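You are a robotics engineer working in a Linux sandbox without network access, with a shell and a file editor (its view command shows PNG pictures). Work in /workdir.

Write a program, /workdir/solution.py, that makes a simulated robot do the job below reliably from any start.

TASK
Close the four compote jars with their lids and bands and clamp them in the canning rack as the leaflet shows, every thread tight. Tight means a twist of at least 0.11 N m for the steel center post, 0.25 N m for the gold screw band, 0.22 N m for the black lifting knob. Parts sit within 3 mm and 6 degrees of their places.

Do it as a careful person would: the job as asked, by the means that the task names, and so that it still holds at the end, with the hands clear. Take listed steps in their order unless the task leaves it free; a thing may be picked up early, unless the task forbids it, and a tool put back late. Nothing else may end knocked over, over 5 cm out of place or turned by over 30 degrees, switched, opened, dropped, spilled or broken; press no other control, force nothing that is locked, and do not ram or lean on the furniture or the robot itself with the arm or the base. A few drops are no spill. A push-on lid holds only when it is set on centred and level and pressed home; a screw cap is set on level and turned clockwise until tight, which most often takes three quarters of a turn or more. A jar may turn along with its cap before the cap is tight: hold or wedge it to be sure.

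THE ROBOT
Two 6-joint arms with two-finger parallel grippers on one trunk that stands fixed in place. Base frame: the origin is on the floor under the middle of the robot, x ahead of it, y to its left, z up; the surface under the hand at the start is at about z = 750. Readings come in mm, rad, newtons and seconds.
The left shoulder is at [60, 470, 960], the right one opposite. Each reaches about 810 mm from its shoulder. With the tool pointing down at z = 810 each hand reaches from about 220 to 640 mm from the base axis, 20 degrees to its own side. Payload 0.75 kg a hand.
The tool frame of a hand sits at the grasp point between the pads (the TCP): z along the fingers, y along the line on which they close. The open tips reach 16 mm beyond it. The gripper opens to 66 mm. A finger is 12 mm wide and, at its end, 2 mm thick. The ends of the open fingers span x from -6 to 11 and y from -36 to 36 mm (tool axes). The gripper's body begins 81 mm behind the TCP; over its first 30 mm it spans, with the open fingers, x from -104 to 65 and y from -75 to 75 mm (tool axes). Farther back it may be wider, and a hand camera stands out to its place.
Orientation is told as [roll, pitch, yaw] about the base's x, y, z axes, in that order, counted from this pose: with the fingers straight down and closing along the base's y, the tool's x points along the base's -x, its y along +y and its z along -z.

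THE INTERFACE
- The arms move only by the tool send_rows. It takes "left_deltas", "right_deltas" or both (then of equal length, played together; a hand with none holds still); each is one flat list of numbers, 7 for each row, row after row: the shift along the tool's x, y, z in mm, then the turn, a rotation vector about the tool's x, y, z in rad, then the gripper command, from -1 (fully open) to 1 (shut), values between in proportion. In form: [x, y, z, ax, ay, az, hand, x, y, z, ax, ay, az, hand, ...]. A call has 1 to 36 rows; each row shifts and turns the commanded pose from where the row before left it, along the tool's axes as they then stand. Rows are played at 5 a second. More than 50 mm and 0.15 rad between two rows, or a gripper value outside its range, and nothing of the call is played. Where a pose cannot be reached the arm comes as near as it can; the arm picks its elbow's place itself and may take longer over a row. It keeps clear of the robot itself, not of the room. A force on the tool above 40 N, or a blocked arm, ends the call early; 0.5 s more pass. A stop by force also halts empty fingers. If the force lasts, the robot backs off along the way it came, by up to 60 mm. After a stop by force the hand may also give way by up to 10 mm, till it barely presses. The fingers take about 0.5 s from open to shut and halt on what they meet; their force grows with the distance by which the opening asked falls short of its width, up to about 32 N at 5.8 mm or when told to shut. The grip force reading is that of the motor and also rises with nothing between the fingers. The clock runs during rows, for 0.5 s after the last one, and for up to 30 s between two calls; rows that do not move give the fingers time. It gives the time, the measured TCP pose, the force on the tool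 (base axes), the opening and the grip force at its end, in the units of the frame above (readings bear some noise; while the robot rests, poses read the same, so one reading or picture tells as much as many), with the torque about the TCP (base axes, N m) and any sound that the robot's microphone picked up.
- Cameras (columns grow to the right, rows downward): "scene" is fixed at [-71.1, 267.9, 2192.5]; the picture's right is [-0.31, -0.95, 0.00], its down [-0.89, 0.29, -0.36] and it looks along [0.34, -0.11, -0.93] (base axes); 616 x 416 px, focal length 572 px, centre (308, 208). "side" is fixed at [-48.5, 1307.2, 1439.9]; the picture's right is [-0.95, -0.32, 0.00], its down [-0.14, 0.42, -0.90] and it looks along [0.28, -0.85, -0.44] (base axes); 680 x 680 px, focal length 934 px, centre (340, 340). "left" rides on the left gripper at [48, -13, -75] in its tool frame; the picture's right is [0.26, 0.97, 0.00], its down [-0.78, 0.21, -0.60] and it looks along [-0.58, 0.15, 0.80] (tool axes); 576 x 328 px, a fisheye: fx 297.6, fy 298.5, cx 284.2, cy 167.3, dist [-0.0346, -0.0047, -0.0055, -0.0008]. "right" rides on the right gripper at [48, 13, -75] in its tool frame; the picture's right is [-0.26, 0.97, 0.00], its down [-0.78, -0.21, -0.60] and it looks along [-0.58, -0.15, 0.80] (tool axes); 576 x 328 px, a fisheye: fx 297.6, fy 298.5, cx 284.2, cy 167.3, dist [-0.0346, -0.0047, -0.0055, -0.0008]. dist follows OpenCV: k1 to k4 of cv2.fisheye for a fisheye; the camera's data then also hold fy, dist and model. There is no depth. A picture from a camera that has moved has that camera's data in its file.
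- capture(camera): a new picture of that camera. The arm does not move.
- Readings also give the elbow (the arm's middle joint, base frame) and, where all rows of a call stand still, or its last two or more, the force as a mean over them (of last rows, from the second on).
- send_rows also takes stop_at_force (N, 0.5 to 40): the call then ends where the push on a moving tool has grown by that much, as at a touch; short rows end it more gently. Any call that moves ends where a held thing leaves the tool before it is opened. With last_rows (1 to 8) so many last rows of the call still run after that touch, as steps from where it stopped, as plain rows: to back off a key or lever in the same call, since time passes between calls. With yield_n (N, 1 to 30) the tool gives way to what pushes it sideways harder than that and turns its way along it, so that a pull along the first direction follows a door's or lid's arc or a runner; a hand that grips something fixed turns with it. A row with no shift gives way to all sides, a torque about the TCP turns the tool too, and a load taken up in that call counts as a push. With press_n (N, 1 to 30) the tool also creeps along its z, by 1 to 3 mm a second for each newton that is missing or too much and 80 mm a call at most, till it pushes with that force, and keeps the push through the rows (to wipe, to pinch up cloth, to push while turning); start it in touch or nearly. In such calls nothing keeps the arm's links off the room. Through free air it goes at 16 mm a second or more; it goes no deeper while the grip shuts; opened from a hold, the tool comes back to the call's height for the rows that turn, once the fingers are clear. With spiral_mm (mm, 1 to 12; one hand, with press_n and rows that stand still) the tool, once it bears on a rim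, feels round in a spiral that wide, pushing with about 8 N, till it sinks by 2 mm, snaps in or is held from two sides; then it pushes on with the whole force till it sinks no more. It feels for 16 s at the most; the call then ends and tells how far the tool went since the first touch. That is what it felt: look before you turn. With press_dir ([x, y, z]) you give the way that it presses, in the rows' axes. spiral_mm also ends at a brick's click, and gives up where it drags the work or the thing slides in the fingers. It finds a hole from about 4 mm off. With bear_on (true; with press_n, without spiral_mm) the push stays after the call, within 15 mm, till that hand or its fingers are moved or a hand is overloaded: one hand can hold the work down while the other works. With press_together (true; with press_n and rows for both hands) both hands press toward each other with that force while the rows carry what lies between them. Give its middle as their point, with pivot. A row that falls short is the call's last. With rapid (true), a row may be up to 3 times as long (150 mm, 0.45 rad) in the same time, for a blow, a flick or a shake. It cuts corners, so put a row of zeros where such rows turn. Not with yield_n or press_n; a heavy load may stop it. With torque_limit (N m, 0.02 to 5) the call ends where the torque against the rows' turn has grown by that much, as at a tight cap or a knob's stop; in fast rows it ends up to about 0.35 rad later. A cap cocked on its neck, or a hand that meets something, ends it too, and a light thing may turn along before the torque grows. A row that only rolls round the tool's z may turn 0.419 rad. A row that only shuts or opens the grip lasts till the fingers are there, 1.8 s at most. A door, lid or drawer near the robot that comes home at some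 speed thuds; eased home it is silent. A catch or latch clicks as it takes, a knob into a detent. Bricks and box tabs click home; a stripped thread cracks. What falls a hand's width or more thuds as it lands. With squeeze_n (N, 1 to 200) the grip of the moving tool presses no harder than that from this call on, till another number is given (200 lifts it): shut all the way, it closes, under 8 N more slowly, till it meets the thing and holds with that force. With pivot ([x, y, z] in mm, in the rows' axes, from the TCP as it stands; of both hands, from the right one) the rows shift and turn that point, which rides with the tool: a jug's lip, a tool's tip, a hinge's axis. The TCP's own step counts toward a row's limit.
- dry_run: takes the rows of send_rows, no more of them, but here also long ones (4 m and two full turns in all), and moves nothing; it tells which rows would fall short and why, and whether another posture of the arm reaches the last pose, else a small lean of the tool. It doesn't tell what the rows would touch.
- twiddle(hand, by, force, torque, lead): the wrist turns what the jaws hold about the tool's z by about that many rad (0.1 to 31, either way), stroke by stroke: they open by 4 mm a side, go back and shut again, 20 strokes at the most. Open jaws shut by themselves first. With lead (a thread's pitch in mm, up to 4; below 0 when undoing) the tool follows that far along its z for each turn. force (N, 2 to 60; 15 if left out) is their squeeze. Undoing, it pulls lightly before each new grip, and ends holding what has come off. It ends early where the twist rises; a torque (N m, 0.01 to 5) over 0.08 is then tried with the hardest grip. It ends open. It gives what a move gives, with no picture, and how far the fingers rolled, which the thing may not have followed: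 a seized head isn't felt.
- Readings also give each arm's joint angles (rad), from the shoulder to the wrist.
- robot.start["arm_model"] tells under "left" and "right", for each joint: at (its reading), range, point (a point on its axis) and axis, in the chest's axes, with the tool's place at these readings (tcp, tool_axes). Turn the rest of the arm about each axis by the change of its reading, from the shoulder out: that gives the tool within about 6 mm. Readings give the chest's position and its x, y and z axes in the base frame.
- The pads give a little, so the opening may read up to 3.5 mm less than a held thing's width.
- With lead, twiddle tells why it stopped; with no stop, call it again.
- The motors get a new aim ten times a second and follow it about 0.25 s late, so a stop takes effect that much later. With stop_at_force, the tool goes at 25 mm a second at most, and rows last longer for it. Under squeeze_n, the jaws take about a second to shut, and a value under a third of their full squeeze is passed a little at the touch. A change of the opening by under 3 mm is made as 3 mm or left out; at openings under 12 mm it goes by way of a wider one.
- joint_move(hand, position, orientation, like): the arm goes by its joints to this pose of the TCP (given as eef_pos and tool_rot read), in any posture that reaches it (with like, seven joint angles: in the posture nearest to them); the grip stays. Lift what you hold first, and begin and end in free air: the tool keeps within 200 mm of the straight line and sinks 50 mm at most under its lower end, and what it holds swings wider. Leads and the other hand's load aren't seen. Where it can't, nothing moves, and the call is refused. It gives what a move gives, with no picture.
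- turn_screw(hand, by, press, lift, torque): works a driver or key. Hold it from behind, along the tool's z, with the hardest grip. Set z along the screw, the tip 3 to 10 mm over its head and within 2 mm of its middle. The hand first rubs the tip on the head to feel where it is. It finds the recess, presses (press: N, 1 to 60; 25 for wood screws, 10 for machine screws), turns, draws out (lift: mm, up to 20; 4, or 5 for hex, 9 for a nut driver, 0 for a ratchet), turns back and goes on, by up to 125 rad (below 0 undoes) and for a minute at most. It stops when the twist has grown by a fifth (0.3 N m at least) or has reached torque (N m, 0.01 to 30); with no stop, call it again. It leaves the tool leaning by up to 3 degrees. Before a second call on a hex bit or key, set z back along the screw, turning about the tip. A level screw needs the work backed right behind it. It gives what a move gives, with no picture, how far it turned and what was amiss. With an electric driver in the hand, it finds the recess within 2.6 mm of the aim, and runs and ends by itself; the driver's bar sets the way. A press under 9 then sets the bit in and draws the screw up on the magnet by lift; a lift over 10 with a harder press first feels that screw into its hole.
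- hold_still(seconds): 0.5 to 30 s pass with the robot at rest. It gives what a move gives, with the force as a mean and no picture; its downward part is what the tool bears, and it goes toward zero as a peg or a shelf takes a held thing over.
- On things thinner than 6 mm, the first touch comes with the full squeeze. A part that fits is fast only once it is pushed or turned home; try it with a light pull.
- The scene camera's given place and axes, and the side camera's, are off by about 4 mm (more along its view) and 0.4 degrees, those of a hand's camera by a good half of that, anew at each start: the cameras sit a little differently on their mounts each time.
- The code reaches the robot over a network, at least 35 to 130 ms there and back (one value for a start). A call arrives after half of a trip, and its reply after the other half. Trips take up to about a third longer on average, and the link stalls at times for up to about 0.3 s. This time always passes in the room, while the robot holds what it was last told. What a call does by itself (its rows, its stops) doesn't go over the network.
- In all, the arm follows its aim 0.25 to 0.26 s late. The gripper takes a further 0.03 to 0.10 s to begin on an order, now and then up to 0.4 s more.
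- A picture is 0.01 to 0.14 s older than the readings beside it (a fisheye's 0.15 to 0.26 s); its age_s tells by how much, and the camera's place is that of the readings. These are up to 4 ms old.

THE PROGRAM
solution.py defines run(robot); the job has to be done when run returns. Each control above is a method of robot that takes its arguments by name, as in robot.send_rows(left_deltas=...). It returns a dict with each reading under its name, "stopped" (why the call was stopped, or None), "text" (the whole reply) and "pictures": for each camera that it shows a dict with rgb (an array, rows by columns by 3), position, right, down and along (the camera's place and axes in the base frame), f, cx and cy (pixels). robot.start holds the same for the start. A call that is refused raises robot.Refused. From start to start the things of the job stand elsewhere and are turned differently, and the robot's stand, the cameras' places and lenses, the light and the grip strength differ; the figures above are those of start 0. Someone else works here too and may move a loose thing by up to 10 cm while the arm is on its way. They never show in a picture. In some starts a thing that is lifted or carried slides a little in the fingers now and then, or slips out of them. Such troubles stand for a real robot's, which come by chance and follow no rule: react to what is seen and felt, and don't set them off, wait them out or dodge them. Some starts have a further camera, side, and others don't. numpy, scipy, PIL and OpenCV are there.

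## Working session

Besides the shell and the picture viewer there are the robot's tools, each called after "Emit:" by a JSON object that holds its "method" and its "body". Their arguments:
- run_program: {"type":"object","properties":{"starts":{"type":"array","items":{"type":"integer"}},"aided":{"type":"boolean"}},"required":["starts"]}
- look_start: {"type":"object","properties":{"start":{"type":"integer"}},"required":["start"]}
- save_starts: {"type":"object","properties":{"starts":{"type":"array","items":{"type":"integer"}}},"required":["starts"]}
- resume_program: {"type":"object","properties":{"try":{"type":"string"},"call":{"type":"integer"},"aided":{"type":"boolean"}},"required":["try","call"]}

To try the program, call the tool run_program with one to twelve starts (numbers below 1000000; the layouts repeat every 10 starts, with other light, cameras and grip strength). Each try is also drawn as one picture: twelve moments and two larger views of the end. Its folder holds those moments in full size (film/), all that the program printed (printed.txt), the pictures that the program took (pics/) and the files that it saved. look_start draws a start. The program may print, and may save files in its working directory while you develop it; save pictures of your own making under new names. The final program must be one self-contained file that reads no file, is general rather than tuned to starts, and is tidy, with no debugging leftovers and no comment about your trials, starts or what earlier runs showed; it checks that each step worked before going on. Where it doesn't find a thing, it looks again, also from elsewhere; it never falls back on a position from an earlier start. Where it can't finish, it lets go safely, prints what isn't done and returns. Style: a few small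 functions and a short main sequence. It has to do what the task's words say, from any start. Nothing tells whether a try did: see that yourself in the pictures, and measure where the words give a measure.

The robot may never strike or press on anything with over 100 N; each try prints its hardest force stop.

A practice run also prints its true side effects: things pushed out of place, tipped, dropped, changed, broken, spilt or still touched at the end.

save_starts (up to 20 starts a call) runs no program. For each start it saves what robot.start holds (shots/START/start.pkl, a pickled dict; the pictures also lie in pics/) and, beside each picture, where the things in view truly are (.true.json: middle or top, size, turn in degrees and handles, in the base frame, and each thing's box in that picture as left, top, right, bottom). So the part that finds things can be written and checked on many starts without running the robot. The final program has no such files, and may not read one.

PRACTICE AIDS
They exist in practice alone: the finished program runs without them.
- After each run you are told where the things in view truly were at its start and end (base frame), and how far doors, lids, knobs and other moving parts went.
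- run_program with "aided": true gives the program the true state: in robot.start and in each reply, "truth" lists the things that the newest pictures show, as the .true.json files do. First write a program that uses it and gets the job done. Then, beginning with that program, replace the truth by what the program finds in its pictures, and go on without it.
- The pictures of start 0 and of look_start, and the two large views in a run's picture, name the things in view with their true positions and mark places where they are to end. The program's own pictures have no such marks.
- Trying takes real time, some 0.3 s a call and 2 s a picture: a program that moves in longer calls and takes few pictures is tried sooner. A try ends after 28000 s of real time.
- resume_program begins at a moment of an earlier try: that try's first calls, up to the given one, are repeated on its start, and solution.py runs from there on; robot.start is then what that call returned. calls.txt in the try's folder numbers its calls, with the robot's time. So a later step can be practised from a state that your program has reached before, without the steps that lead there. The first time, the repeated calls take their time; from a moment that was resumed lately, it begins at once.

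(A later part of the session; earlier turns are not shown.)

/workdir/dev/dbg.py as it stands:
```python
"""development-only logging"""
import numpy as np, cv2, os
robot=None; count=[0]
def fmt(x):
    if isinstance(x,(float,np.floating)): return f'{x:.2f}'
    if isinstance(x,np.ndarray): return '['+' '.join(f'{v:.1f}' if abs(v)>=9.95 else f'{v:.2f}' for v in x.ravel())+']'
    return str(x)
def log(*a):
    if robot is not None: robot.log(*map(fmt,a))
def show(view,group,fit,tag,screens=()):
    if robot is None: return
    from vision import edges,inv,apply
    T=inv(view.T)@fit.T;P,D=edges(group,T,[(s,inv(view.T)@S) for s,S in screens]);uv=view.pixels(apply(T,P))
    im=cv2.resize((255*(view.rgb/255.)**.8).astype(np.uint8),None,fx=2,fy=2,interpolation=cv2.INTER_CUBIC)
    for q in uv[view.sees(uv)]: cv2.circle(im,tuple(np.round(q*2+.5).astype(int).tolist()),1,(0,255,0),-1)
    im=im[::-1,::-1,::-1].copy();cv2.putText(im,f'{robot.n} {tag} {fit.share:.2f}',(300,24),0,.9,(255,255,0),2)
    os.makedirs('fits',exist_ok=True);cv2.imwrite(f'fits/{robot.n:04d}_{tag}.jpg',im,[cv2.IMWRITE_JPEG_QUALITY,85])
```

```bash
cd /workdir; cat dev/motion.py
```

```text
import numpy as np, cv2
from scipy.spatial.transform import Rotation
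from dbg import log, show

UPPER_ARM = np.array([59.5, 0.0, 300.0])
FOREARM, HAND, REACH = 300.0, 199.8, 597.0
JOINT_LOW = np.array([-2.9, -1.7, 0.42, -2.2, 0.25, -2.85])
JOINT_HIGH = np.array([2.9, 1.15, 2.95, 2.2, 2.12, 2.85])
STIFFNESS = 120e3  # of a joint, N mm/rad
DOWN = np.diag([-1.0, 1.0, -1.0])

def rot(v):
    return cv2.Rodrigues(np.asarray(v, float))[0]
def rotvec(R):
    return Rotation.from_matrix(R).as_rotvec()
def rot_y(a):
    return rot([0, a, 0])
def rot_z(a):
    return rot([0, 0, a])
def pose(p=(0, 0, 0), R=np.eye(3)):
    T = np.eye(4)
    T[:3, :3], T[:3, 3] = R, p
    return T
inv, norm = np.linalg.inv, np.linalg.norm
def wrap(a, period=2*np.pi):
    return (a + period/2) % period - period/2

def unit(v):
    return v/(norm(v, axis=-1, keepdims=True) + 1e-12)
def apply(T, P):
    return np.asarray(P) @ T[:3, :3].T + T[:3, 3]
def nudge(d):
    return pose(d[:3], rot(d[3:]))
def offset(T):
    return np.r_[T[:3, 3], rotvec(T[:3, :3])]
def lift(T, height):
    return pose([0, 0, height]) @ T
def swing(a, b):
    """Rotation vector that takes direction a to direction b."""
    axis = np.cross(a, b)
    return unit(axis)*np.arctan2(norm(axis), np.dot(a, b))

class Arm:
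    """One arm, steered joint by joint so that sag and friction can be made up for."""

    def __init__(self, robot, side):
        self.robot, self.side = robot, side
        chest = np.round(robot.start['chest position'])
        self.shoulder = chest + robot.start['arm_model'][side]['point'][1]
        self.error = np.zeros(6)
        self.lead = np.radians([[-0.2, -1.5, -0.4, -0.2, -0.5, -0.2], [0.2, 0.3, 0.9, 0.2, 0.2, 0.2]])
        self.grip, self.aim = -1.0, None
        self.note(robot.start)

    def forearm(self, q):
        upper = rot_z(q[0]) @ rot_y(q[1])
        R = upper @ rot_y(q[2])
        return R, self.shoulder + upper @ UPPER_ARM + R[:, 2]*FOREARM

    def forward(self, q):
        R, wrist = self.forearm(q)
        R = R @ rot_z(q[3]) @ rot_y(q[4]) @ rot_z(q[5])
        return pose(wrist + R[:, 2]*HAND, R)

    def jacobian(self, q):
        back = inv(self.forward(q))
        return np.array([offset(back @ self.forward(q + d)) for d in np.eye(6)*1e-4]).T*1e4

    def with_wrist(self, q, R):
        M = self.forearm(q)[0].T @ R
        return np.r_[q[:3], np.arctan2(M[1, 2], M[0, 2]), np.arccos(M[2, 2]), np.arctan2(M[2, 1], -M[2, 0])]

    def inverse(self, T):
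        w = T[:3, 3] - T[:3, 2]*HAND - self.shoulder
        a, crook = norm(UPPER_ARM), np.arctan2(UPPER_ARM[0], UPPER_ARM[2])
        bend = np.arccos(np.clip((w @ w - a*a - FOREARM**2)/(2*a*FOREARM), -1, 1))
        tip = np.arctan2(norm(w[:2]), w[2]) - np.arctan2(FOREARM*np.sin(bend), a + FOREARM*np.cos(bend))
        return self.with_wrist([np.arctan2(w[1], w[0]), tip - crook, bend + crook], T[:3, :3])

    def allows(self, T):
        q = self.inverse(T)
        return bool(np.all(q > JOINT_LOW) and np.all(q < JOINT_HIGH))

    def within_reach(self, T):
        """The pose, leant outward as far as it takes to reach it."""
        d = T[:3, 3] - self.shoulder
        turn = swing(T[:3, 2], d)
        most = np.arccos(np.clip((d @ d + HAND**2 - REACH**2)/(2*HAND*norm(d)), -1, 1))
        return pose(T[:3, 3], rot(unit(turn)*max(norm(turn) - most, 0)) @ T[:3, :3])

    def upright(self, p, spin=0.0):
        """Fingers down at p; with no spin the camera is on the side of the shoulder."""
        d = np.asarray(p) - self.shoulder
        return pose(p, rot_z(np.arctan2(d[1], d[0]) + spin) @ DOWN)

    def note(self, reply):
        get = lambda name: reply[f'{self.side}_{name}']
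        self.reply = reply
        q = np.delete(get('joint angles'), 2)*([-1, 1, 1, -1, 1, -1] if self.side == 'left' else 1)
        told = pose(get('eef_pos'), Rotation.from_euler('xyz', get('tool_rot')).as_matrix() @ DOWN)
        weight = np.array([0.005]*3 + [0.6]*3)
        J = self.jacobian(q)*weight[:, None]
        self.read = q + np.linalg.solve(J.T @ J + np.eye(6), J.T @ (offset(inv(self.forward(q)) @ told)*weight))
        self.gap, self.force, self.moment = get('finger_gap'), np.array(get('force')), np.array(get('moment'))

    @property
    def tool(self):
        return self.forward(self.read + self.error)

    def play(self, aims, rest=1, **options):
        """Send joint aims as rows; False if the robot stopped on the way."""
        if self.aim is None:
            self.aim, T = self.read, self.forward(self.read)
            self.note(self.robot.joint_move(hand=self.side, position=T[:3, 3].tolist(), like=self.reply[self.side + '_joint angles'],
                                            orientation=Rotation.from_matrix(T[:3, :3] @ DOWN).as_euler('xyz').tolist()))
        rows = []
        for aim in aims:
            D = offset(inv(self.forward(self.aim)) @ self.forward(aim))
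            rolls_only = np.array_equal(aim[:5], self.aim[:5])
            n = int(1 + max(norm(D[:3])/42, 0 if rolls_only else norm(D[3:])/0.13, np.abs(aim - self.aim).max()/0.3))
            poses = [self.forward(q) for q in np.linspace(self.aim, aim, n + 1)]
            rows += [[*offset(inv(A) @ B), self.grip] for A, B in zip(poses, poses[1:])]
            self.aim = aim
        rows += [[0.0]*6 + [self.grip]]*rest
        for i in range(0, len(rows), 36):
            self.note(self.robot.send_rows(**{self.side + '_deltas': np.ravel(rows[i:i + 36]).tolist()}, **options))
            if self.reply['stopped']:
                self.aim = None
                return False
        return True

    def follow(self, path, free=True, **options):
        """Go through joint targets, each joint led by its friction; in free air that lead is learnt."""
        aim = self.read if self.aim is None else self.aim
        aims, last, way, joints = [], self.read + self.error, np.full(6, -1), np.arange(6)
        for q in path:
            moves = np.abs(q - last) > 6e-4
            way, last = np.where(moves, q > last, way), np.where(moves, q, last)
            aim = np.where(moves, q - self.error + self.lead[way, joints], aim)
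            aims.append(aim)
        if not self.play(aims, **options):
            return False
        if free:
            moved = joints[way >= 0]
            self.lead[way[moved], moved] = (self.aim - self.read)[moved].clip(-0.06, 0.06)
        return True

    def line(self, A, B, step=30):
        """Poses from A to B, straight but for the swing about the shoulder."""
        def split(T):
            d = T[:3, 3] - self.shoulder
            azimuth = np.arctan2(d[1], d[0])
            R = rot_z(-azimuth) @ T[:3, :3] @ DOWN
            lean = swing([0, 0, 1], R[:, 2])
            return np.array([azimuth, norm(d[:2]), d[2], lean[0], lean[1], rotvec(rot(-lean) @ R)[2]])
        a, b = split(A), split(B)
        n = int(1 + max(norm(B[:3, 3] - A[:3, 3])/step, norm(b[3:] - a[3:])/0.11))
        return [self.within_reach(pose(self.shoulder + rot_z(c[0]) @ [c[1], 0, c[2]],
                                       rot_z(c[0]) @ rot([c[3], c[4], 0]) @ rot_z(c[5]) @ DOWN))
                for c in np.linspace(a, b, n + 1)[1:]]

    def go(self, *stops, step=30, **options):
        """Pass through the stops, pausing at each so that no corner is cut."""
        poses = [T for A, B in zip((self.tool, *stops), stops) for T in self.line(A, B, step) + [self.within_reach(B)]][:-1]
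        return self.follow([self.inverse(T).clip(JOINT_LOW, JOINT_HIGH) for T in poses], **options)

    def step(self, T, depth, slack=1.8, **options):
        """A short move for the point at depth along the tool; the elbow rests while the wrist can make up for it."""
        now, T = self.read + self.error, self.within_reach(T)
        q = self.inverse(T)
        if abs(q[2] - now[2])*FOREARM*np.sin(now[2]/2 - 0.1) < slack:
            q[1:3] += np.array([0.495, -1])*(q[2] - now[2])
        q[:2] = np.where(np.abs(q - now)[:2] > [0.003, 0.0015], q[:2], now[:2])
        q = self.with_wrist(q, rot(swing(T[:3, 2], apply(T, [0, 0, depth]) - self.forearm(q)[1])) @ T[:3, :3])
        n = int(1 + norm(T[:3, 3] - self.tool[:3, 3])/6)
        return self.follow(np.linspace(now, q.clip(JOINT_LOW - 0.05, JOINT_HIGH + 0.05), n + 1)[1:], **options)

    def settle(self, T, depth=12.0, within=0.45, along=1.3):
        """Repeat short moves till the point at depth along the tool is where it is at T."""
        T = self.within_reach(T)
        for _ in range(14):
            D = inv(T) @ self.tool
            miss = apply(D, [0, 0, depth]) - [0, 0, depth]
            if norm(miss[:2]) < within and abs(miss[2]) < along and norm(offset(D)[3:]) < 0.025:
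                return True
            if not self.step(T, depth):
                break
        return False

    def press(self, newtons):
        """Lean along the tool's z with at least that force."""
        aim = (self.read if self.aim is None else self.aim).copy()
        aim[1:3] = (self.read + self.lead[1] + self.jacobian(self.read)[2]*newtons/STIFFNESS)[1:3]
        self.play([aim])

    def relax(self):
        """Take the load off all joints, so that the arm stays put when the fingers open."""
        self.play([self.read + self.lead.mean(0)*[0, 1, 1, 0, 1, 0]], rest=0)

    def twist(self, end, torque):
        """Roll clockwise, to that joint angle at most; True once the held thing resists with well over that torque."""
        felt, firm = 0.0, 0
        while self.aim is not None and (self.aim[5] < end or felt > 0.13 and self.aim[5] < JOINT_HIGH[5]):
            self.play([self.aim + [0, 0, 0, 0, 0, 0.2 if felt < 0.1 else 0.06]], rest=0)
            felt = -self.moment @ self.forward(self.read)[:3, 2]
            firm = (firm + 1)*(felt > 1.1*torque + 0.07)
            log('    roll', self.read[5], felt, 'lag', np.degrees((self.read if self.aim is None else self.aim) - self.read), 'p', self.tool[:3, 3])
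            if firm > 5 or firm > 1 and felt > 1.3*torque + 0.08:
                return True
        return False

    def open(self, gap=66.0):
        self.grip = float(np.clip(1 - gap/33, -1, 1))
        self.play([], rest=2)

    def shut(self):
        self.grip = 1.0
        self.play([], rest=3)
```

```bash
cd /workdir; cat dev/job.py
```

```text
from hand import *

RACK = KINDS['rack']
LEANS = np.radians(np.arange(-52.5, 53, 7.5))

# In the leaflet's order: height of each part's seat in the rack, how far above its seat the part
# meets the assembly, how far it is screwed down, and the twist that makes it tight.
Step = namedtuple('Step', 'seat entry thread twist')
STEPS = {'post': Step(20.2, 7, 3, 0.11), 'jar': Step(4, 14.5, 0, 0), 'lid': Step(60, 6, 0, 0), 'band': Step(54, 20, 4, 0.25),
         'plate': Step(80.2, 36.5, 0, 0), 'collar': Step(95.2, 21.5, 0, 0), 'knob': Step(108.2, 8.5, 4, 0.22)}

def is_apple(view, jar):
    """Whether the compote is yellow rather than purple."""
    P = np.array([(*xy, z) for xy in around(12) + around(12, 0.8) + around(5) for z in (15, 25, 35, 45, 55)])
    uv = view.pixels(apply(inv(view.T) @ jar.T, P))
    yellow = np.mean(colours(view.sample(view.rgb, uv[view.sees(uv)]))[:, 1])
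    log('  yellow', yellow)
    return yellow > 0.15

class Job:
    def __init__(self, robot):
        self.robot = robot
        self.hands = [Hand(robot, side) for side in ('left', 'right')]
        self.rack, self.fitted, self.loose, self.phantoms, self.shift = None, [], [], [], np.zeros(2)

    def assembly(self):
        return [self.rack] + [Thing(t.kind, self.rack.T @ t.T) for t in self.fitted] if self.rack else []

    def around(self, but=None):
        return self.assembly() + [t for t in self.loose if t is not but]

    def survey(self):
        """Move the arms aside and list the loose things that the scene camera shows."""
        for hand in self.hands:
            hand.park(self.around())
        plan = Plan(View(self.robot.capture(camera='scene')['pictures']['scene']), self.shift)
        self.board, self.loose = plan.board + self.shift, []
        self.rack = self.rack or plan.find('rack', 1, [])[0]
        for name, kind in KINDS.items():
            if kind is not RACK:
                count = kind.count - sum(t.kind is kind for t in self.fitted)
                self.loose += plan.find(name, count, self.around() + [t for t in self.phantoms if t.kind is kind])
        log('survey', *[f'{t.kind.name}({t.centre[0]:.0f},{t.centre[1]:.0f}){t.score:.2f}' for t in self.loose])

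    def calibrate(self, hand):
        """Learn the errors of the joint readings from several looks at the rack; gives the rack's pose."""
        seen, rack = [], self.rack
        out = (rack.centre - hand.shoulder)*[1, 1, 0]
        for back, z, spin in ((20, 900, 1.2), (70, 900, 0), (20, 930, -1.2), (-10, 900, -2.4)):
            hand.travel(hand.upright(hand.shoulder*[1, 1, 0] + unit(out)*(min(norm(out), 660) - back) + [0, 0, z], spin), self.around())
            view = hand.look()
            guesses = [rack.T @ pose(R=rot_z(a)) for a in (np.arange(-0.72, 0.8, 0.09) if not seen else [0])]
            fit = search(view, alone(RACK), guesses, [8, 8, 8, 0.06, 0.06, 0.1], 45)
            show(view, alone(RACK), fit, 'cal')
            if fit.share > 0.5:
                seen.append((hand.read, inv(hand.tool) @ fit.T, fit.spread))
                rack = Thing(RACK, fit.T)
        if len(seen) < 2:
            raise Trouble('the rack was not found')

        def misses(x):
            W = pose([*x[6:8], BOARD], rot_z(x[8]))
            return np.concatenate([offset(inv(W) @ hand.forward(q + x[:6]) @ S)/np.hypot(spread, [0.5]*3 + [0.003]*3)
                                   for q, S, spread in seen] + [x[:6]/[0.015, 0.025, 0.025, 0.05, 0.05, 0.05], (x[6:8] - self.rack.centre[:2])/8])
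        x = least_squares(misses, np.r_[np.zeros(6), rack.T[:2, 3], np.arctan2(rack.T[1, 0], rack.T[0, 0])],
                          loss='soft_l1', x_scale=[0.01]*6 + [3, 3, 0.01]).x
        hand.error = x[:6]
        log('calibrated', hand.side, np.degrees(x[:6]), x[6:], 'rms', np.sqrt(np.mean(misses(x)**2)), 'mount', hand.mount[:3, 3])
        hand.park(self.around())
        return Thing(RACK, pose([*x[6:8], BOARD], rot_z(wrap(x[8], np.pi/2))))

    def spots(self, kind, things, keep_off=()):
        """Free places on the board for a thing of that kind, with the room about each."""
        low, high = self.board.min(0), self.board.max(0)
        edge = kind.radius if kind is RACK else min(kind.radius, 40) + 14
        xy = np.mgrid[low[0] + edge:high[0] - edge:12, low[1] + edge:high[1] - edge:12].reshape(2, -1).T
        circles = [(t.centre[:2], t.kind.radius) for t in things] + [(self.pin, 5)] + list(keep_off)
        return xy, np.min([norm(xy - c, axis=1) - r for c, r in circles], 0) - kind.radius

    def move_aside(self, hand, thing, keep_off=(), anywhere=False):
        """Stand the thing upright where the builder can take it from straight above; a lying jar may first need turning."""
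        kind, things = thing.kind, self.around(thing)
        xy, room = self.spots(kind, things, keep_off)
        far, own = norm(xy - self.builder.shoulder[:2], axis=1), norm(xy - hand.shoulder[:2], axis=1)
        cost = -np.minimum(room, 30) + 0.3*np.maximum(own - 560, 0) + 0.02*norm(xy - thing.centre[:2], axis=1)
        fits = (room > 8) & (own > 250) & (own < 700)
        handy = fits & (far < 568) & (far > 250)
        stood = level(thing.T, 0)[:3, :3]
        ways = [(stood, handy), (stood, fits & (own < 520))]
        if thing.tilt > 1.2:
            ways.append((thing.T[:3, :3], fits & (own < 480) & (own > 360) & (room > 25)))
        grasps = hand.grasps(thing, things, LEANS)
        for R, allowed in ways:
            places = xy[allowed][np.argsort(cost[allowed])]
            places = np.r_[places[:1], places[1::max(len(places)//14, 1)]]
            for place in places:
                for T in grasps[:40]:
                    W = self.put_pose(hand, thing, T, R, place, things)
                    if W is not None:
                        log('move aside', kind.name, hand.side, thing.centre, 'to', place, 'tilt', np.degrees(thing.tilt))
                        hand.grasp(thing, T, things)
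                        self.loose = [t for t in self.loose if t is not thing]
                        hand.set_down(W, things)
                        self.loose.append(Thing(kind, W))
                        return self.loose[-1]
        raise Trouble(f'no way to move the {kind.name}')

    def put_pose(self, hand, thing, T, R, place, things):
        """A pose for the thing at a place, turned so that the hand, holding it as at T, can put it there; or None."""
        grip, best = inv(thing.T) @ T, (np.inf, None)
        lying = R[2, 2] < 0.5
        out = np.arctan2(*(place - hand.shoulder[:2])[::-1])
        yaws = out + np.array([-np.pi/2, np.pi/2]) - np.arctan2(R[1, 2], R[0, 2]) if lying else np.arange(16)*np.pi/8
        for yaw in yaws:
            W = pose([*place, BOARD + (25 if lying else thing.kind.height/2)], rot_z(yaw) @ R) @ pose([0, 0, -thing.kind.height/2])
            q = hand.inverse(W @ grip)
            cost = abs(q[5] - hand.inverse(T)[5])*0.3 + abs(q[3]) + 8*max(0.75 - q[2], 0) + 4*max(0.6 - q[4], 0)
            if cost < best[0] and q[2] > 0.56 and hand.allows(W @ grip) and clearance(W @ grip, thing.kind.opening, things, BOARD - 1) > 2:
                best = cost, W
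        return best[1]

    def examine(self, thing):
        """The hand that is to deal with a loose thing, and the thing as that hand sees it."""
        far = lambda hand: norm((thing.centre - hand.shoulder)[:2])
        hand = self.builder if far(self.builder) < 600 else min(self.hands, key=far)
        self.hands[hand is self.hands[0]].park(self.around())
        hand.grip = -1.0
        self.phantoms.append(thing)
        found = hand.inspect(thing, self.around(thing))
        self.phantoms.pop()
        self.loose = [found if t is thing else t for t in self.loose]
        return hand, found

    def fetch(self, name):
        """Have the builder take a thing of that kind from straight above."""
        self.survey()
        thing = min((t for t in self.loose if t.kind.name == name), key=lambda t: norm(t.centre - self.builder.shoulder) - 3000*min(t.score, 0.15))
        for _ in range(4):
            hand, thing = self.examine(thing)
            grasps = hand.grasps(thing, self.around(thing), [0]) if hand is self.builder and thing.tilt < 0.12 else []
            if grasps:
                seat = self.seat_for(thing, hand.view)
                hand.grasp(thing, grasps[0], self.around(thing))
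                self.loose.remove(thing)
                return seat
            thing = self.move_aside(hand, thing)
        raise Trouble(f'the {name} could not be brought within reach')

    def seat_for(self, thing, view):
        """A free place for the thing, in the rack's frame: blueberry jars front and back, apple jars left and right."""
        kind, z = thing.kind, STEPS[thing.kind.name].seat
        seats = [pose([0, 0, z])] if kind.count == 1 else [pose([*xy, z], rot_z(k*np.pi/2)) for k, xy in enumerate(around(POCKET))]
        if kind.name == 'jar':
            seats = seats[int(is_apple(view, thing))::2]
        for seat in seats:
            if not any(t.kind is kind and norm(t.T[:3, 3] - seat[:3, 3]) < 20 for t in self.fitted):
                return seat
        raise Trouble(f'there is no place left for this {kind.name}')

    def track(self, view, part=None):
        """Update the rack's pose from a picture of the builder's, in which the held thing or another part may hide it."""
        hand = self.builder
        group = alone(RACK) + [(t.kind.shape, t.T) for t in self.fitted]
        screens = [(hand.held.kind.shape, hand.tool @ hand.held.T)] if hand.held else [(part.kind.shape, part.T)] if part else []
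        fit = search(view, group, [level(self.rack.T, BOARD)], [2, 2, 1.5, 0.005, 0.005, 0.03], 0, screens)
        if fit.share < 0.6:
            guesses = [level(self.rack.T, BOARD) @ pose(R=rot_z(a)) for a in np.arange(-0.3, 0.31, 0.06)]
            fit = max(fit, search(view, group, guesses, [2, 2, 1.5, 0.005, 0.005, 0.03], 40, screens), key=lambda f: f.share*f.count)
        log('  rack', offset(inv(self.rack.T) @ fit.T)*[1, 1, 1, 57, 57, 57], fit.share, fit.count, 'at', fit.T[:3, 3], np.degrees(rotvec(fit.T[:3, :3])))
        show(view, group, fit, 'rack', screens)
        if fit.share > 0.4 and fit.count > 30:
            self.rack.T = fit.T

    def prepare(self):
        """Find the things, calibrate both arms and choose the one that is to build."""
        self.survey()
        self.hands.sort(key=lambda hand: -norm(self.rack.centre - hand.shoulder))
        self.builder, rough = self.hands[1], self.rack
        self.rack = [self.calibrate(hand) for hand in self.hands][1]
        self.shift = self.rack.centre[:2] - rough.centre[:2]
        self.survey()
        self.pin = next(t for t in self.loose if t.kind.name == 'post').centre[:2]

    def stretch(self, xy):
        """How far the builder must reach for the farthest pocket, with the rack at xy."""
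        pockets = np.array(around(POCKET)) @ self.rack.T[:2, :2].T
        return np.max([norm(xy + p - self.builder.shoulder[:2], axis=-1) for p in pockets], 0)

    def bring_rack(self):
        """Clear a lane and slide the rack along it, by its stud, till every pocket can be reached from straight above."""
        hand = self.builder
        while self.stretch(self.rack.centre[:2]) > 582:
            self.survey()
            here, xy = self.rack.centre[:2], self.spots(RACK, [])[0]
            xy = xy[self.stretch(xy) < 570]
            lanes = np.linspace(here, xy, 14)
            gaps = lambda centre, radius: norm(lanes - centre, axis=2) - RACK.radius - radius
            in_way = np.array([g.min(0) < np.minimum(g[0] - 2, 10) for g in (gaps(t.centre[:2], t.kind.radius) for t in self.loose)])
            best = np.argmin(in_way.sum(0) + 0.01*norm(xy - here, axis=1) + 99*(gaps(self.pin, 10.5).min(0) < 14))
            log('lane', here, xy[best], [t.kind.name for t, b in zip(self.loose, in_way[:, best]) if b])
            if in_way[:, best].any():
                self.move_aside(*self.examine(self.loose[in_way[:, best].argmax()]), [(c, RACK.radius + 8) for c in lanes[:, best]])
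                continue
            hand.grasp(self.rack, hand.grasps(self.rack, self.loose, LEANS)[0], self.loose)
            T, shift = hand.tool, np.r_[xy[best] - here, 0]
            hand.go(*[pose(shift*k) @ T for k in (0.35, 0.7, 1 + 8/norm(shift))], step=10, free=False)
            log('dragged', hand.tool[:3, 3] - T[:3, 3], shift, hand.force, hand.gap, hand.reply['stopped'])
            hand.check_hold()
            self.rack = Thing(RACK, level(hand.tool @ hand.held.T, BOARD))
            hand.release()
            self.rack = self.calibrate(hand)

    def room(self, T, kind, seat):
        """How far the builder's open hand at T stays from all that is not under the seat."""
        axis = (self.rack.T @ seat)[:2, 3]
        return clearance(T, kind.opening, [t for t in self.around() if norm(t.centre[:2] - axis) > 15], BOARD)

    def stroke(self, seat):
        """The widest span of roll angles over which the hand is clear while it holds the part on its seat."""
        hand = self.builder
        q, angles = hand.inverse(hand.within_reach(self.rack.T @ seat @ inv(hand.held.T))), np.arange(-2.65, 2.66, 0.05)
        blocked = np.flatnonzero([True] + [self.room(hand.forward([*q[:5], a]), hand.held.kind, seat) < 2 for a in angles] + [True])
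        k = np.diff(blocked).argmax()
        return angles[blocked[k]], angles[blocked[k + 1] - 2]

    def turned(self, seat, roll=None):
        """The seat, turned as suits the held part and leaves the hand room; with the wrist at that roll, if one is given."""
        hand, kind = self.builder, self.builder.held.kind

        def cost(S):
            T = hand.within_reach(self.rack.T @ S @ inv(hand.held.T))
            if roll is not None:
                return abs(hand.inverse(T)[5] - roll)
            return 99*(not hand.allows(T)) - min(self.room(T, kind, seat), 7) + 0.3*norm(rotvec(T[:3, :3] @ DOWN))
        step = kind.period if kind.name in ('jar', 'plate') else np.pi/36
        return min((seat @ pose(R=rot_z(a)) for a in np.arange(0, 2*np.pi - 0.01, step)), key=cost)

    def over(self, seat, height):
        """The tool's pose with the held part that high over its seat."""
        return self.rack.T @ lift(seat, height) @ inv(self.builder.held.T)

    def standing(self, seat):
        """Where the held part's foot is, counted from its seat."""
        return offset(inv(self.rack.T @ seat) @ self.builder.tool @ self.builder.held.T)*[1, 1, 1, 57.3, 57.3, 57.3]

    def insert(self, seat, step):
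        """Lower the held part onto its seat, or onto the start of its thread; if it misses, try a little to each side."""
        hand, name = self.builder, self.builder.held.kind.name
        hand.travel(self.over(seat, step.entry + 22), self.around())
        for k, side in enumerate([(0, 0)]*2 + around(1.3) + around(2.2, np.pi/4)):
            aside = pose([*side, 0]) @ seat
            for height, within in ((step.entry + 6, 1.5), (step.entry + 3.5, 0.45))[k > 0:]:
                hand.weigh_up(hand.look())
                self.track(hand.view)
                ok = hand.settle(self.over(aside, height), hand.held.T[2, 3], within, 1.6)
                log('  lined up', ok, self.standing(aside))
                hand.check_hold()
            depth = hand.held.T[2, 3]
            for height in (step.entry - 0.5, step.entry - 3):
                hand.step(self.over(aside, height), depth, slack=4, free=False)
                log('  enter', height, self.standing(aside), hand.force)
            for _ in range(12):
                was = self.standing(seat)[2]
                if was > step.thread + 5:
                    hand.step(self.over(aside, max(was - 7, step.thread)), depth, slack=3, free=False)
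                    log('  down', self.standing(aside), hand.force)
                if self.standing(seat)[2] > was - 1.5:
                    hand.press(2)
                    log('  press', self.standing(aside), hand.force)
                if self.standing(seat)[2] > was - 1:
                    break
            hand.check_hold()
            if self.standing(seat)[2] < step.thread + min((step.entry - step.thread)/2 + 0.8, 4.5):
                return
            hand.go(self.over(aside, step.entry + 6), step=8)
        raise Trouble(f'the {name} does not go onto its seat')

    def sight(self, kind, seat):
        """Look at a part that is on its seat, and at the rack under it; None if it is not there."""
        view = self.builder.look()
        self.track(view, Thing(kind, self.rack.T @ seat))
        fit = search(view, alone(kind), [self.rack.T @ seat], [1, 1, 2, 0.03, 0.03, 0.05])
        log('  sighted', kind.name, offset(inv(self.rack.T @ seat) @ fit.T)*[1, 1, 1, 57, 57, 57], fit.share, fit.count)
        show(view, alone(kind), fit, 'sight')
        return Thing(kind, fit.T) if fit.share > 0.55*kind.clear else None

    def screw(self, seat, step, span):
        """Turn the held part stroke by stroke till it is tight, centring the hand anew for each grip."""
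        hand, kind = self.builder, self.builder.held.kind
        for stroke in range(12):
            tight = hand.twist(span[1], step.twist)
            log('  stroke', stroke, tight, self.standing(seat), hand.gap, hand.reply['stopped'])
            hand.check_hold()
            if tight:
                return
            if stroke == 0:
                was, T = hand.tool[2, 3], hand.tool
                hand.step(lift(T, 8), 12, slack=4, free=False)
                log('  pull', hand.tool[2, 3] - was, hand.force)
                if hand.tool[2, 3] - was > 4.5 and kind.name != 'band':
                    raise Trouble(f'the thread of the {kind.name} has not caught')
            hand.held = None
            hand.relax()
            hand.open(kind.opening)
            back = hand.read[5] - span[0] + 0.1
            hand.follow([hand.read + hand.error - [0, 0, 0, 0, 0, back - (back % kind.period if kind.period else 0.1)]])
            facing = level(inv(self.rack.T) @ hand.tool @ pose(R=DOWN), 0)[:3, :3] @ rot_z(np.pi/2)
            seat = pose(seat[:3, 3], facing)
            part = self.sight(kind, lift(seat, step.thread/2))
            if not part:
                raise Trouble(f'the {kind.name} has left its seat')
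            W = pose(part.T[:3, 3], self.rack.T[:3, :3] @ facing)
            hand.close_on(Thing(kind, W), W @ pose([0, 0, kind.tips + 16], rot_z(-np.pi/2) @ DOWN) @ pose([-0.5, 0, 0]))
            hand.press(1)
        raise Trouble(f'the {kind.name} does not get tight')

    def fit(self, name):
        """Fetch a part of that kind, fit it and see that it sits where it should."""
        hand, kind, step = self.builder, KINDS[name], STEPS[name]
        log('=== fit', name)
        if name == 'plate':
            hand.travel(self.rack.T @ pose([0, 0, step.seat + step.entry + kind.tips + 20], DOWN), self.around())
            self.track(hand.look())
        seat = self.fetch(name)
        span = self.stroke(seat) if step.twist else [None]
        seat = self.turned(seat, span[0])
        log('  span', span, 'room', self.room(self.over(seat, 0), kind, seat))
        self.insert(seat, step)
        if step.twist:
            self.screw(seat, step, span)
        seat = pose(seat[:3, 3], level(inv(self.rack.T) @ hand.tool @ hand.held.T, 0)[:3, :3]) if step.twist else seat
        hand.release()
        part = self.sight(kind, seat)
        self.fitted.append(Thing(kind, inv(self.rack.T) @ part.T if part else seat))
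        self.phantoms = []
```

```bash
cd /workdir; cat dev/hand.py
```

```text
from survey import *
from scipy.optimize import least_squares

class Trouble(Exception):
    """A step did not work out."""

def alone(kind):
    return [(kind.shape, np.eye(4))]

def level(T, z):
    """The pose, set level at height z."""
    return pose([*T[:2, 3], z], rot(swing(T[:3, 2], [0, 0, 1])) @ T[:3, :3])

def hand_points(gap):
    """Points on the fingers and on the underside of the gripper and its camera."""
    up = np.array([0, 6, 12, 20, 30, 45, 60])
    finger = [np.c_[x, side*(gap/2 + y), 16.2 - up] for side in (1, -1) for x, y in (
        (-1.5 - 0.34*up, 0.1*up), (-1.5 - 0.25*up, 2 + 0.3*up), (3.4 + 0*up, 2 + 0.37*up), (8.4 + 0.22*up, 2 + 0.37*up))]
    x, y = np.mgrid[-104:70:14, -75:76:15].reshape(2, -1)
    body = np.c_[x, y, np.where(x > 35, -66, -81)][(np.abs(x) < 40) | (np.abs(y) < 35)]
    return np.concatenate(finger + [body])

def clearance(T, gap, things, floor):
    """How far the hand at T stays from the things and from the floor under it."""
    P = apply(T, hand_points(gap))
    apart = [np.maximum(norm(P[:, :2] - t.centre[:2], axis=1) - t.kind.radius - t.kind.height/3*np.sin(t.tilt), P[:, 2] - t.top).min()
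             for t in things if norm(t.centre[:2] - T[:2, 3]) < 260]
    return min(apart + [3*(P[:, 2].min() - floor)])

class Hand(Arm):
    """An arm with its camera and what it holds."""

    def __init__(self, robot, side):
        super().__init__(robot, side)
        view = View(robot.start['pictures'][side])
        self.mount = inv(calibrate(view, inv(self.tool) @ view.T, self.gap).T)
        self.held, self.parked = None, False

    def look(self):
        view = View(self.robot.capture(camera=self.side)['pictures'][self.side])
        view.T = self.tool @ self.mount
        mask_fingers(view, self.mount, self.gap)
        self.view = view
        return view

    def travel(self, T, things):
        """Go to T, passing over the things on the way."""
        self.parked, now, T = False, self.tool, self.within_reach(T)
        wide, hang = 55, 22
        if self.held:
            wide, hang = max(wide, self.held.kind.radius + 25), max(hang, self.held.T[2, 3]) + 0.4*self.held.kind.radius
        way = np.array([S[:2, 3] for S in [now] + self.line(now, T, 15)])
        apart = [norm(way - t.centre[:2], axis=1).min() - t.kind.radius for t in things]
        safe = 16 + max([BOARD + 15 + hang] + [t.top + (hang if d < wide else -66) for t, d in zip(things, apart) if d < 125])
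        stops = [lift(S, safe - S[2, 3]) for S in (now, T) if S[2, 3] < safe - 3 and norm(T[:2, 3] - now[:2, 3]) > 12]
        moved = self.go(*stops, T)
        log('travel', self.side, T[:3, 3], 'safe', safe, 'err', self.tool[:3, 3] - T[:3, 3], self.reply['stopped'])
        self.check_hold()
        if not moved:
            raise Trouble('the arm was stopped on its way')

    def park(self, things):
        if not self.parked:
            self.travel(self.upright([300, 620*np.sign(self.shoulder[1]), 1020]), things)
            self.parked = True

    def check_hold(self):
        if self.held and not -6 < self.gap - self.held.kind.width < 10:
            name, self.held = self.held.kind.name, None
            raise Trouble(f'the {name} is not in the fingers')

    def find(self, view, thing, reach):
        """Where the thing lies, upright or not, near where it is thought to be; None if it is not there."""
        kind = thing.kind
        turns = np.arange(0, kind.period, 0.26) if kind.period else [0]
        guesses = [pose([*thing.centre[:2], z], rot_z(a)) for z in (BOARD, TABLE) for a in turns]
        best = search(view, alone(kind), guesses, [6, 6, 1.5, 0.012, 0.012, 0.2], reach)
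        log('  upright', kind.name, best.T[:3, 3], best.share, best.count)
        if best.share < kind.clear and kind.name not in ('rack', 'plate'):
            tilts, ways = ([1.57], 24) if kind.period else ([0.3, 0.6, 0.9, 1.3], 8)
            guesses = [pose([*thing.centre[:2], TABLE + (25 if kind.name == 'jar' else 16)],
                            rot_z(a) @ rot_y(tilt)) @ pose([0, 0, -kind.height/2])
                       for tilt in tilts for a in np.arange(ways)*2*np.pi/ways]
            other = search(view, alone(kind), guesses + [thing.T], [5, 5, 5, 0.25, 0.25, 0.1], reach)
            log('  tilted', other.T[:3, 3], other.T[:3, 2], other.share, other.count)
            best = other if other.share > best.share + 0.08 else best
        show(view, alone(kind), best, kind.name)
        return Thing(kind, best.T) if best.share > 0.6*kind.clear and best.count > 20 else None

    def inspect(self, thing, things):
        """Look at a thing from above, and from other sides if it is not found."""
        for spin, height in ((0, 60), (1.0, 90), (-1.0, 90)):
            out = unit((thing.centre - self.shoulder)*[1, 1, 0])
            back = max(norm((thing.centre - self.shoulder)[:2]) - 580, 0)*0.3
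            self.travel(self.upright([*(thing.centre - out*back)[:2], thing.top + height], spin), things + [thing])
            found = self.find(self.look(), thing, 60)
            if found:
                return found
        raise Trouble(f'the {thing.kind.name} is not where it was seen')

    def grasps(self, thing, things, leans):
        """Tool poses that can take the thing, best first."""
        kind, axis, tilted = thing.kind, thing.T[:3, 2], thing.tilt > 0.12
        if tilted:
            yaws = np.arctan2(axis[1], axis[0]) + np.array([0, np.pi])
        else:
            step = np.pi/12 if kind.name == 'rack' else kind.period or np.pi/12
            yaws = np.arctan2(thing.T[1, 0], thing.T[0, 0]) + np.pi/2 + np.arange(0, 2*np.pi - 0.01, step)
        point = apply(thing.T, [0, 0, kind.tips + (6 if tilted else 4)])
        floor = TABLE if tilted else thing.T[2, 3]
        ranked = []
        for yaw in yaws:
            for lean in leans:
                pad = [3, 0, 10 if tilted else 12] if tilted or lean else [0.8, 0, 12]
                T = pose(point, rot_z(yaw) @ rot_y(lean) @ DOWN) @ pose(-np.array(pad))
                q = self.inverse(T)
                if self.allows(T) and q[2] > 0.56:
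                    room = min(clearance(T @ pose([0, 0, -back]), kind.opening, things, floor) for back in (0, 25))
                    ranked.append((-min(room, 7) + 8*abs(lean) + 0.7*abs(q[5]) + 20*max(0.75 - q[2], 0) + 6*max(0.6 - q[4], 0), room, T))
        return [T for _, room, T in sorted(ranked, key=lambda r: r[0]) if room > 0]

    def grasp(self, thing, T, things):
        """Close the fingers on the thing, with the tool at T."""
        kind, grip = thing.kind, inv(thing.T) @ T
        above = pose([0, 0, -max(thing.top - T[2, 3] + 30, 28)])
        self.grip = float(np.clip(1 - kind.opening/33, -1, 1))
        self.travel(T @ above, things + [thing])
        view = self.look()
        slack = 0.15 if thing.tilt > 0.12 else 0.012
        fit = search(view, alone(kind), [thing.T], [4, 4, 1.5, slack, slack, 0.1], 12)
        log('  again', fit.T[:3, 3] - thing.T[:3, 3], fit.share, fit.count)
        show(view, alone(kind), fit, 'pre')
        if fit.share < 0.55*kind.clear:
            raise Trouble(f'the {kind.name} has moved')
        W = fit.T if thing.tilt > 0.12 else level(fit.T, fit.T[2, 3])
        if not kind.period:
            W = pose(W[:3, 3], rot(swing(thing.T[:3, 2], W[:3, 2])) @ thing.T[:3, :3])
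        T = W @ grip
        self.settle(T @ pose([0, 0, -max(thing.top - T[2, 3] + 22, 20)]), within=1.5, along=4)
        self.go(T @ pose([0, 0, -5]), step=12)
        self.close_on(Thing(kind, W), T)

    def close_on(self, thing, T):
        kind = thing.kind
        ok = self.settle(T, within=0.7)
        self.shut()
        self.held = Thing(kind, inv(self.tool) @ thing.T)
        log('  gripped', ok, self.gap, self.held.T[:3, 3], self.force)
        self.held.T[1, 3] -= apply(self.held.T, [0, 0, kind.tips])[1]
        self.check_hold()

    def weigh_up(self, view):
        """Update where the held thing sits in the fingers."""
        fit = search(view, alone(self.held.kind), [self.tool @ self.held.T], [1.5, 1.5, 1.5, 0.05, 0.05, 0.05])
        log('  held', offset(inv(self.tool @ self.held.T) @ fit.T)*[1, 1, 1, 57, 57, 57], fit.share, fit.count, 'at', (inv(self.tool) @ fit.T)[:3, 3], 'gap', self.gap)
        show(view, alone(self.held.kind), fit, 'held')
        if fit.share > 0.5*self.held.kind.clear:
            self.held.T = inv(self.tool) @ fit.T

    def release(self):
        """Open the fingers and draw back along them."""
        kind, self.held = self.held.kind, None
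        self.relax()
        self.open(kind.opening)
        self.go(self.tool @ pose([0, 0, -max(kind.height - kind.tips + 14, 35)]), step=15)

    def set_down(self, W, things):
        """Put the held thing on the board at pose W."""
        self.travel(lift(W @ inv(self.held.T), 22), things)
        self.weigh_up(self.look())
        T = W @ inv(self.held.T)
        self.settle(lift(T, 6), within=2, along=3)
        self.step(lift(T, -2.5), 12, free=False)
        log('  set down', self.tool[:3, 3] - T[:3, 3], self.force)
        self.check_hold()
        self.release()
```

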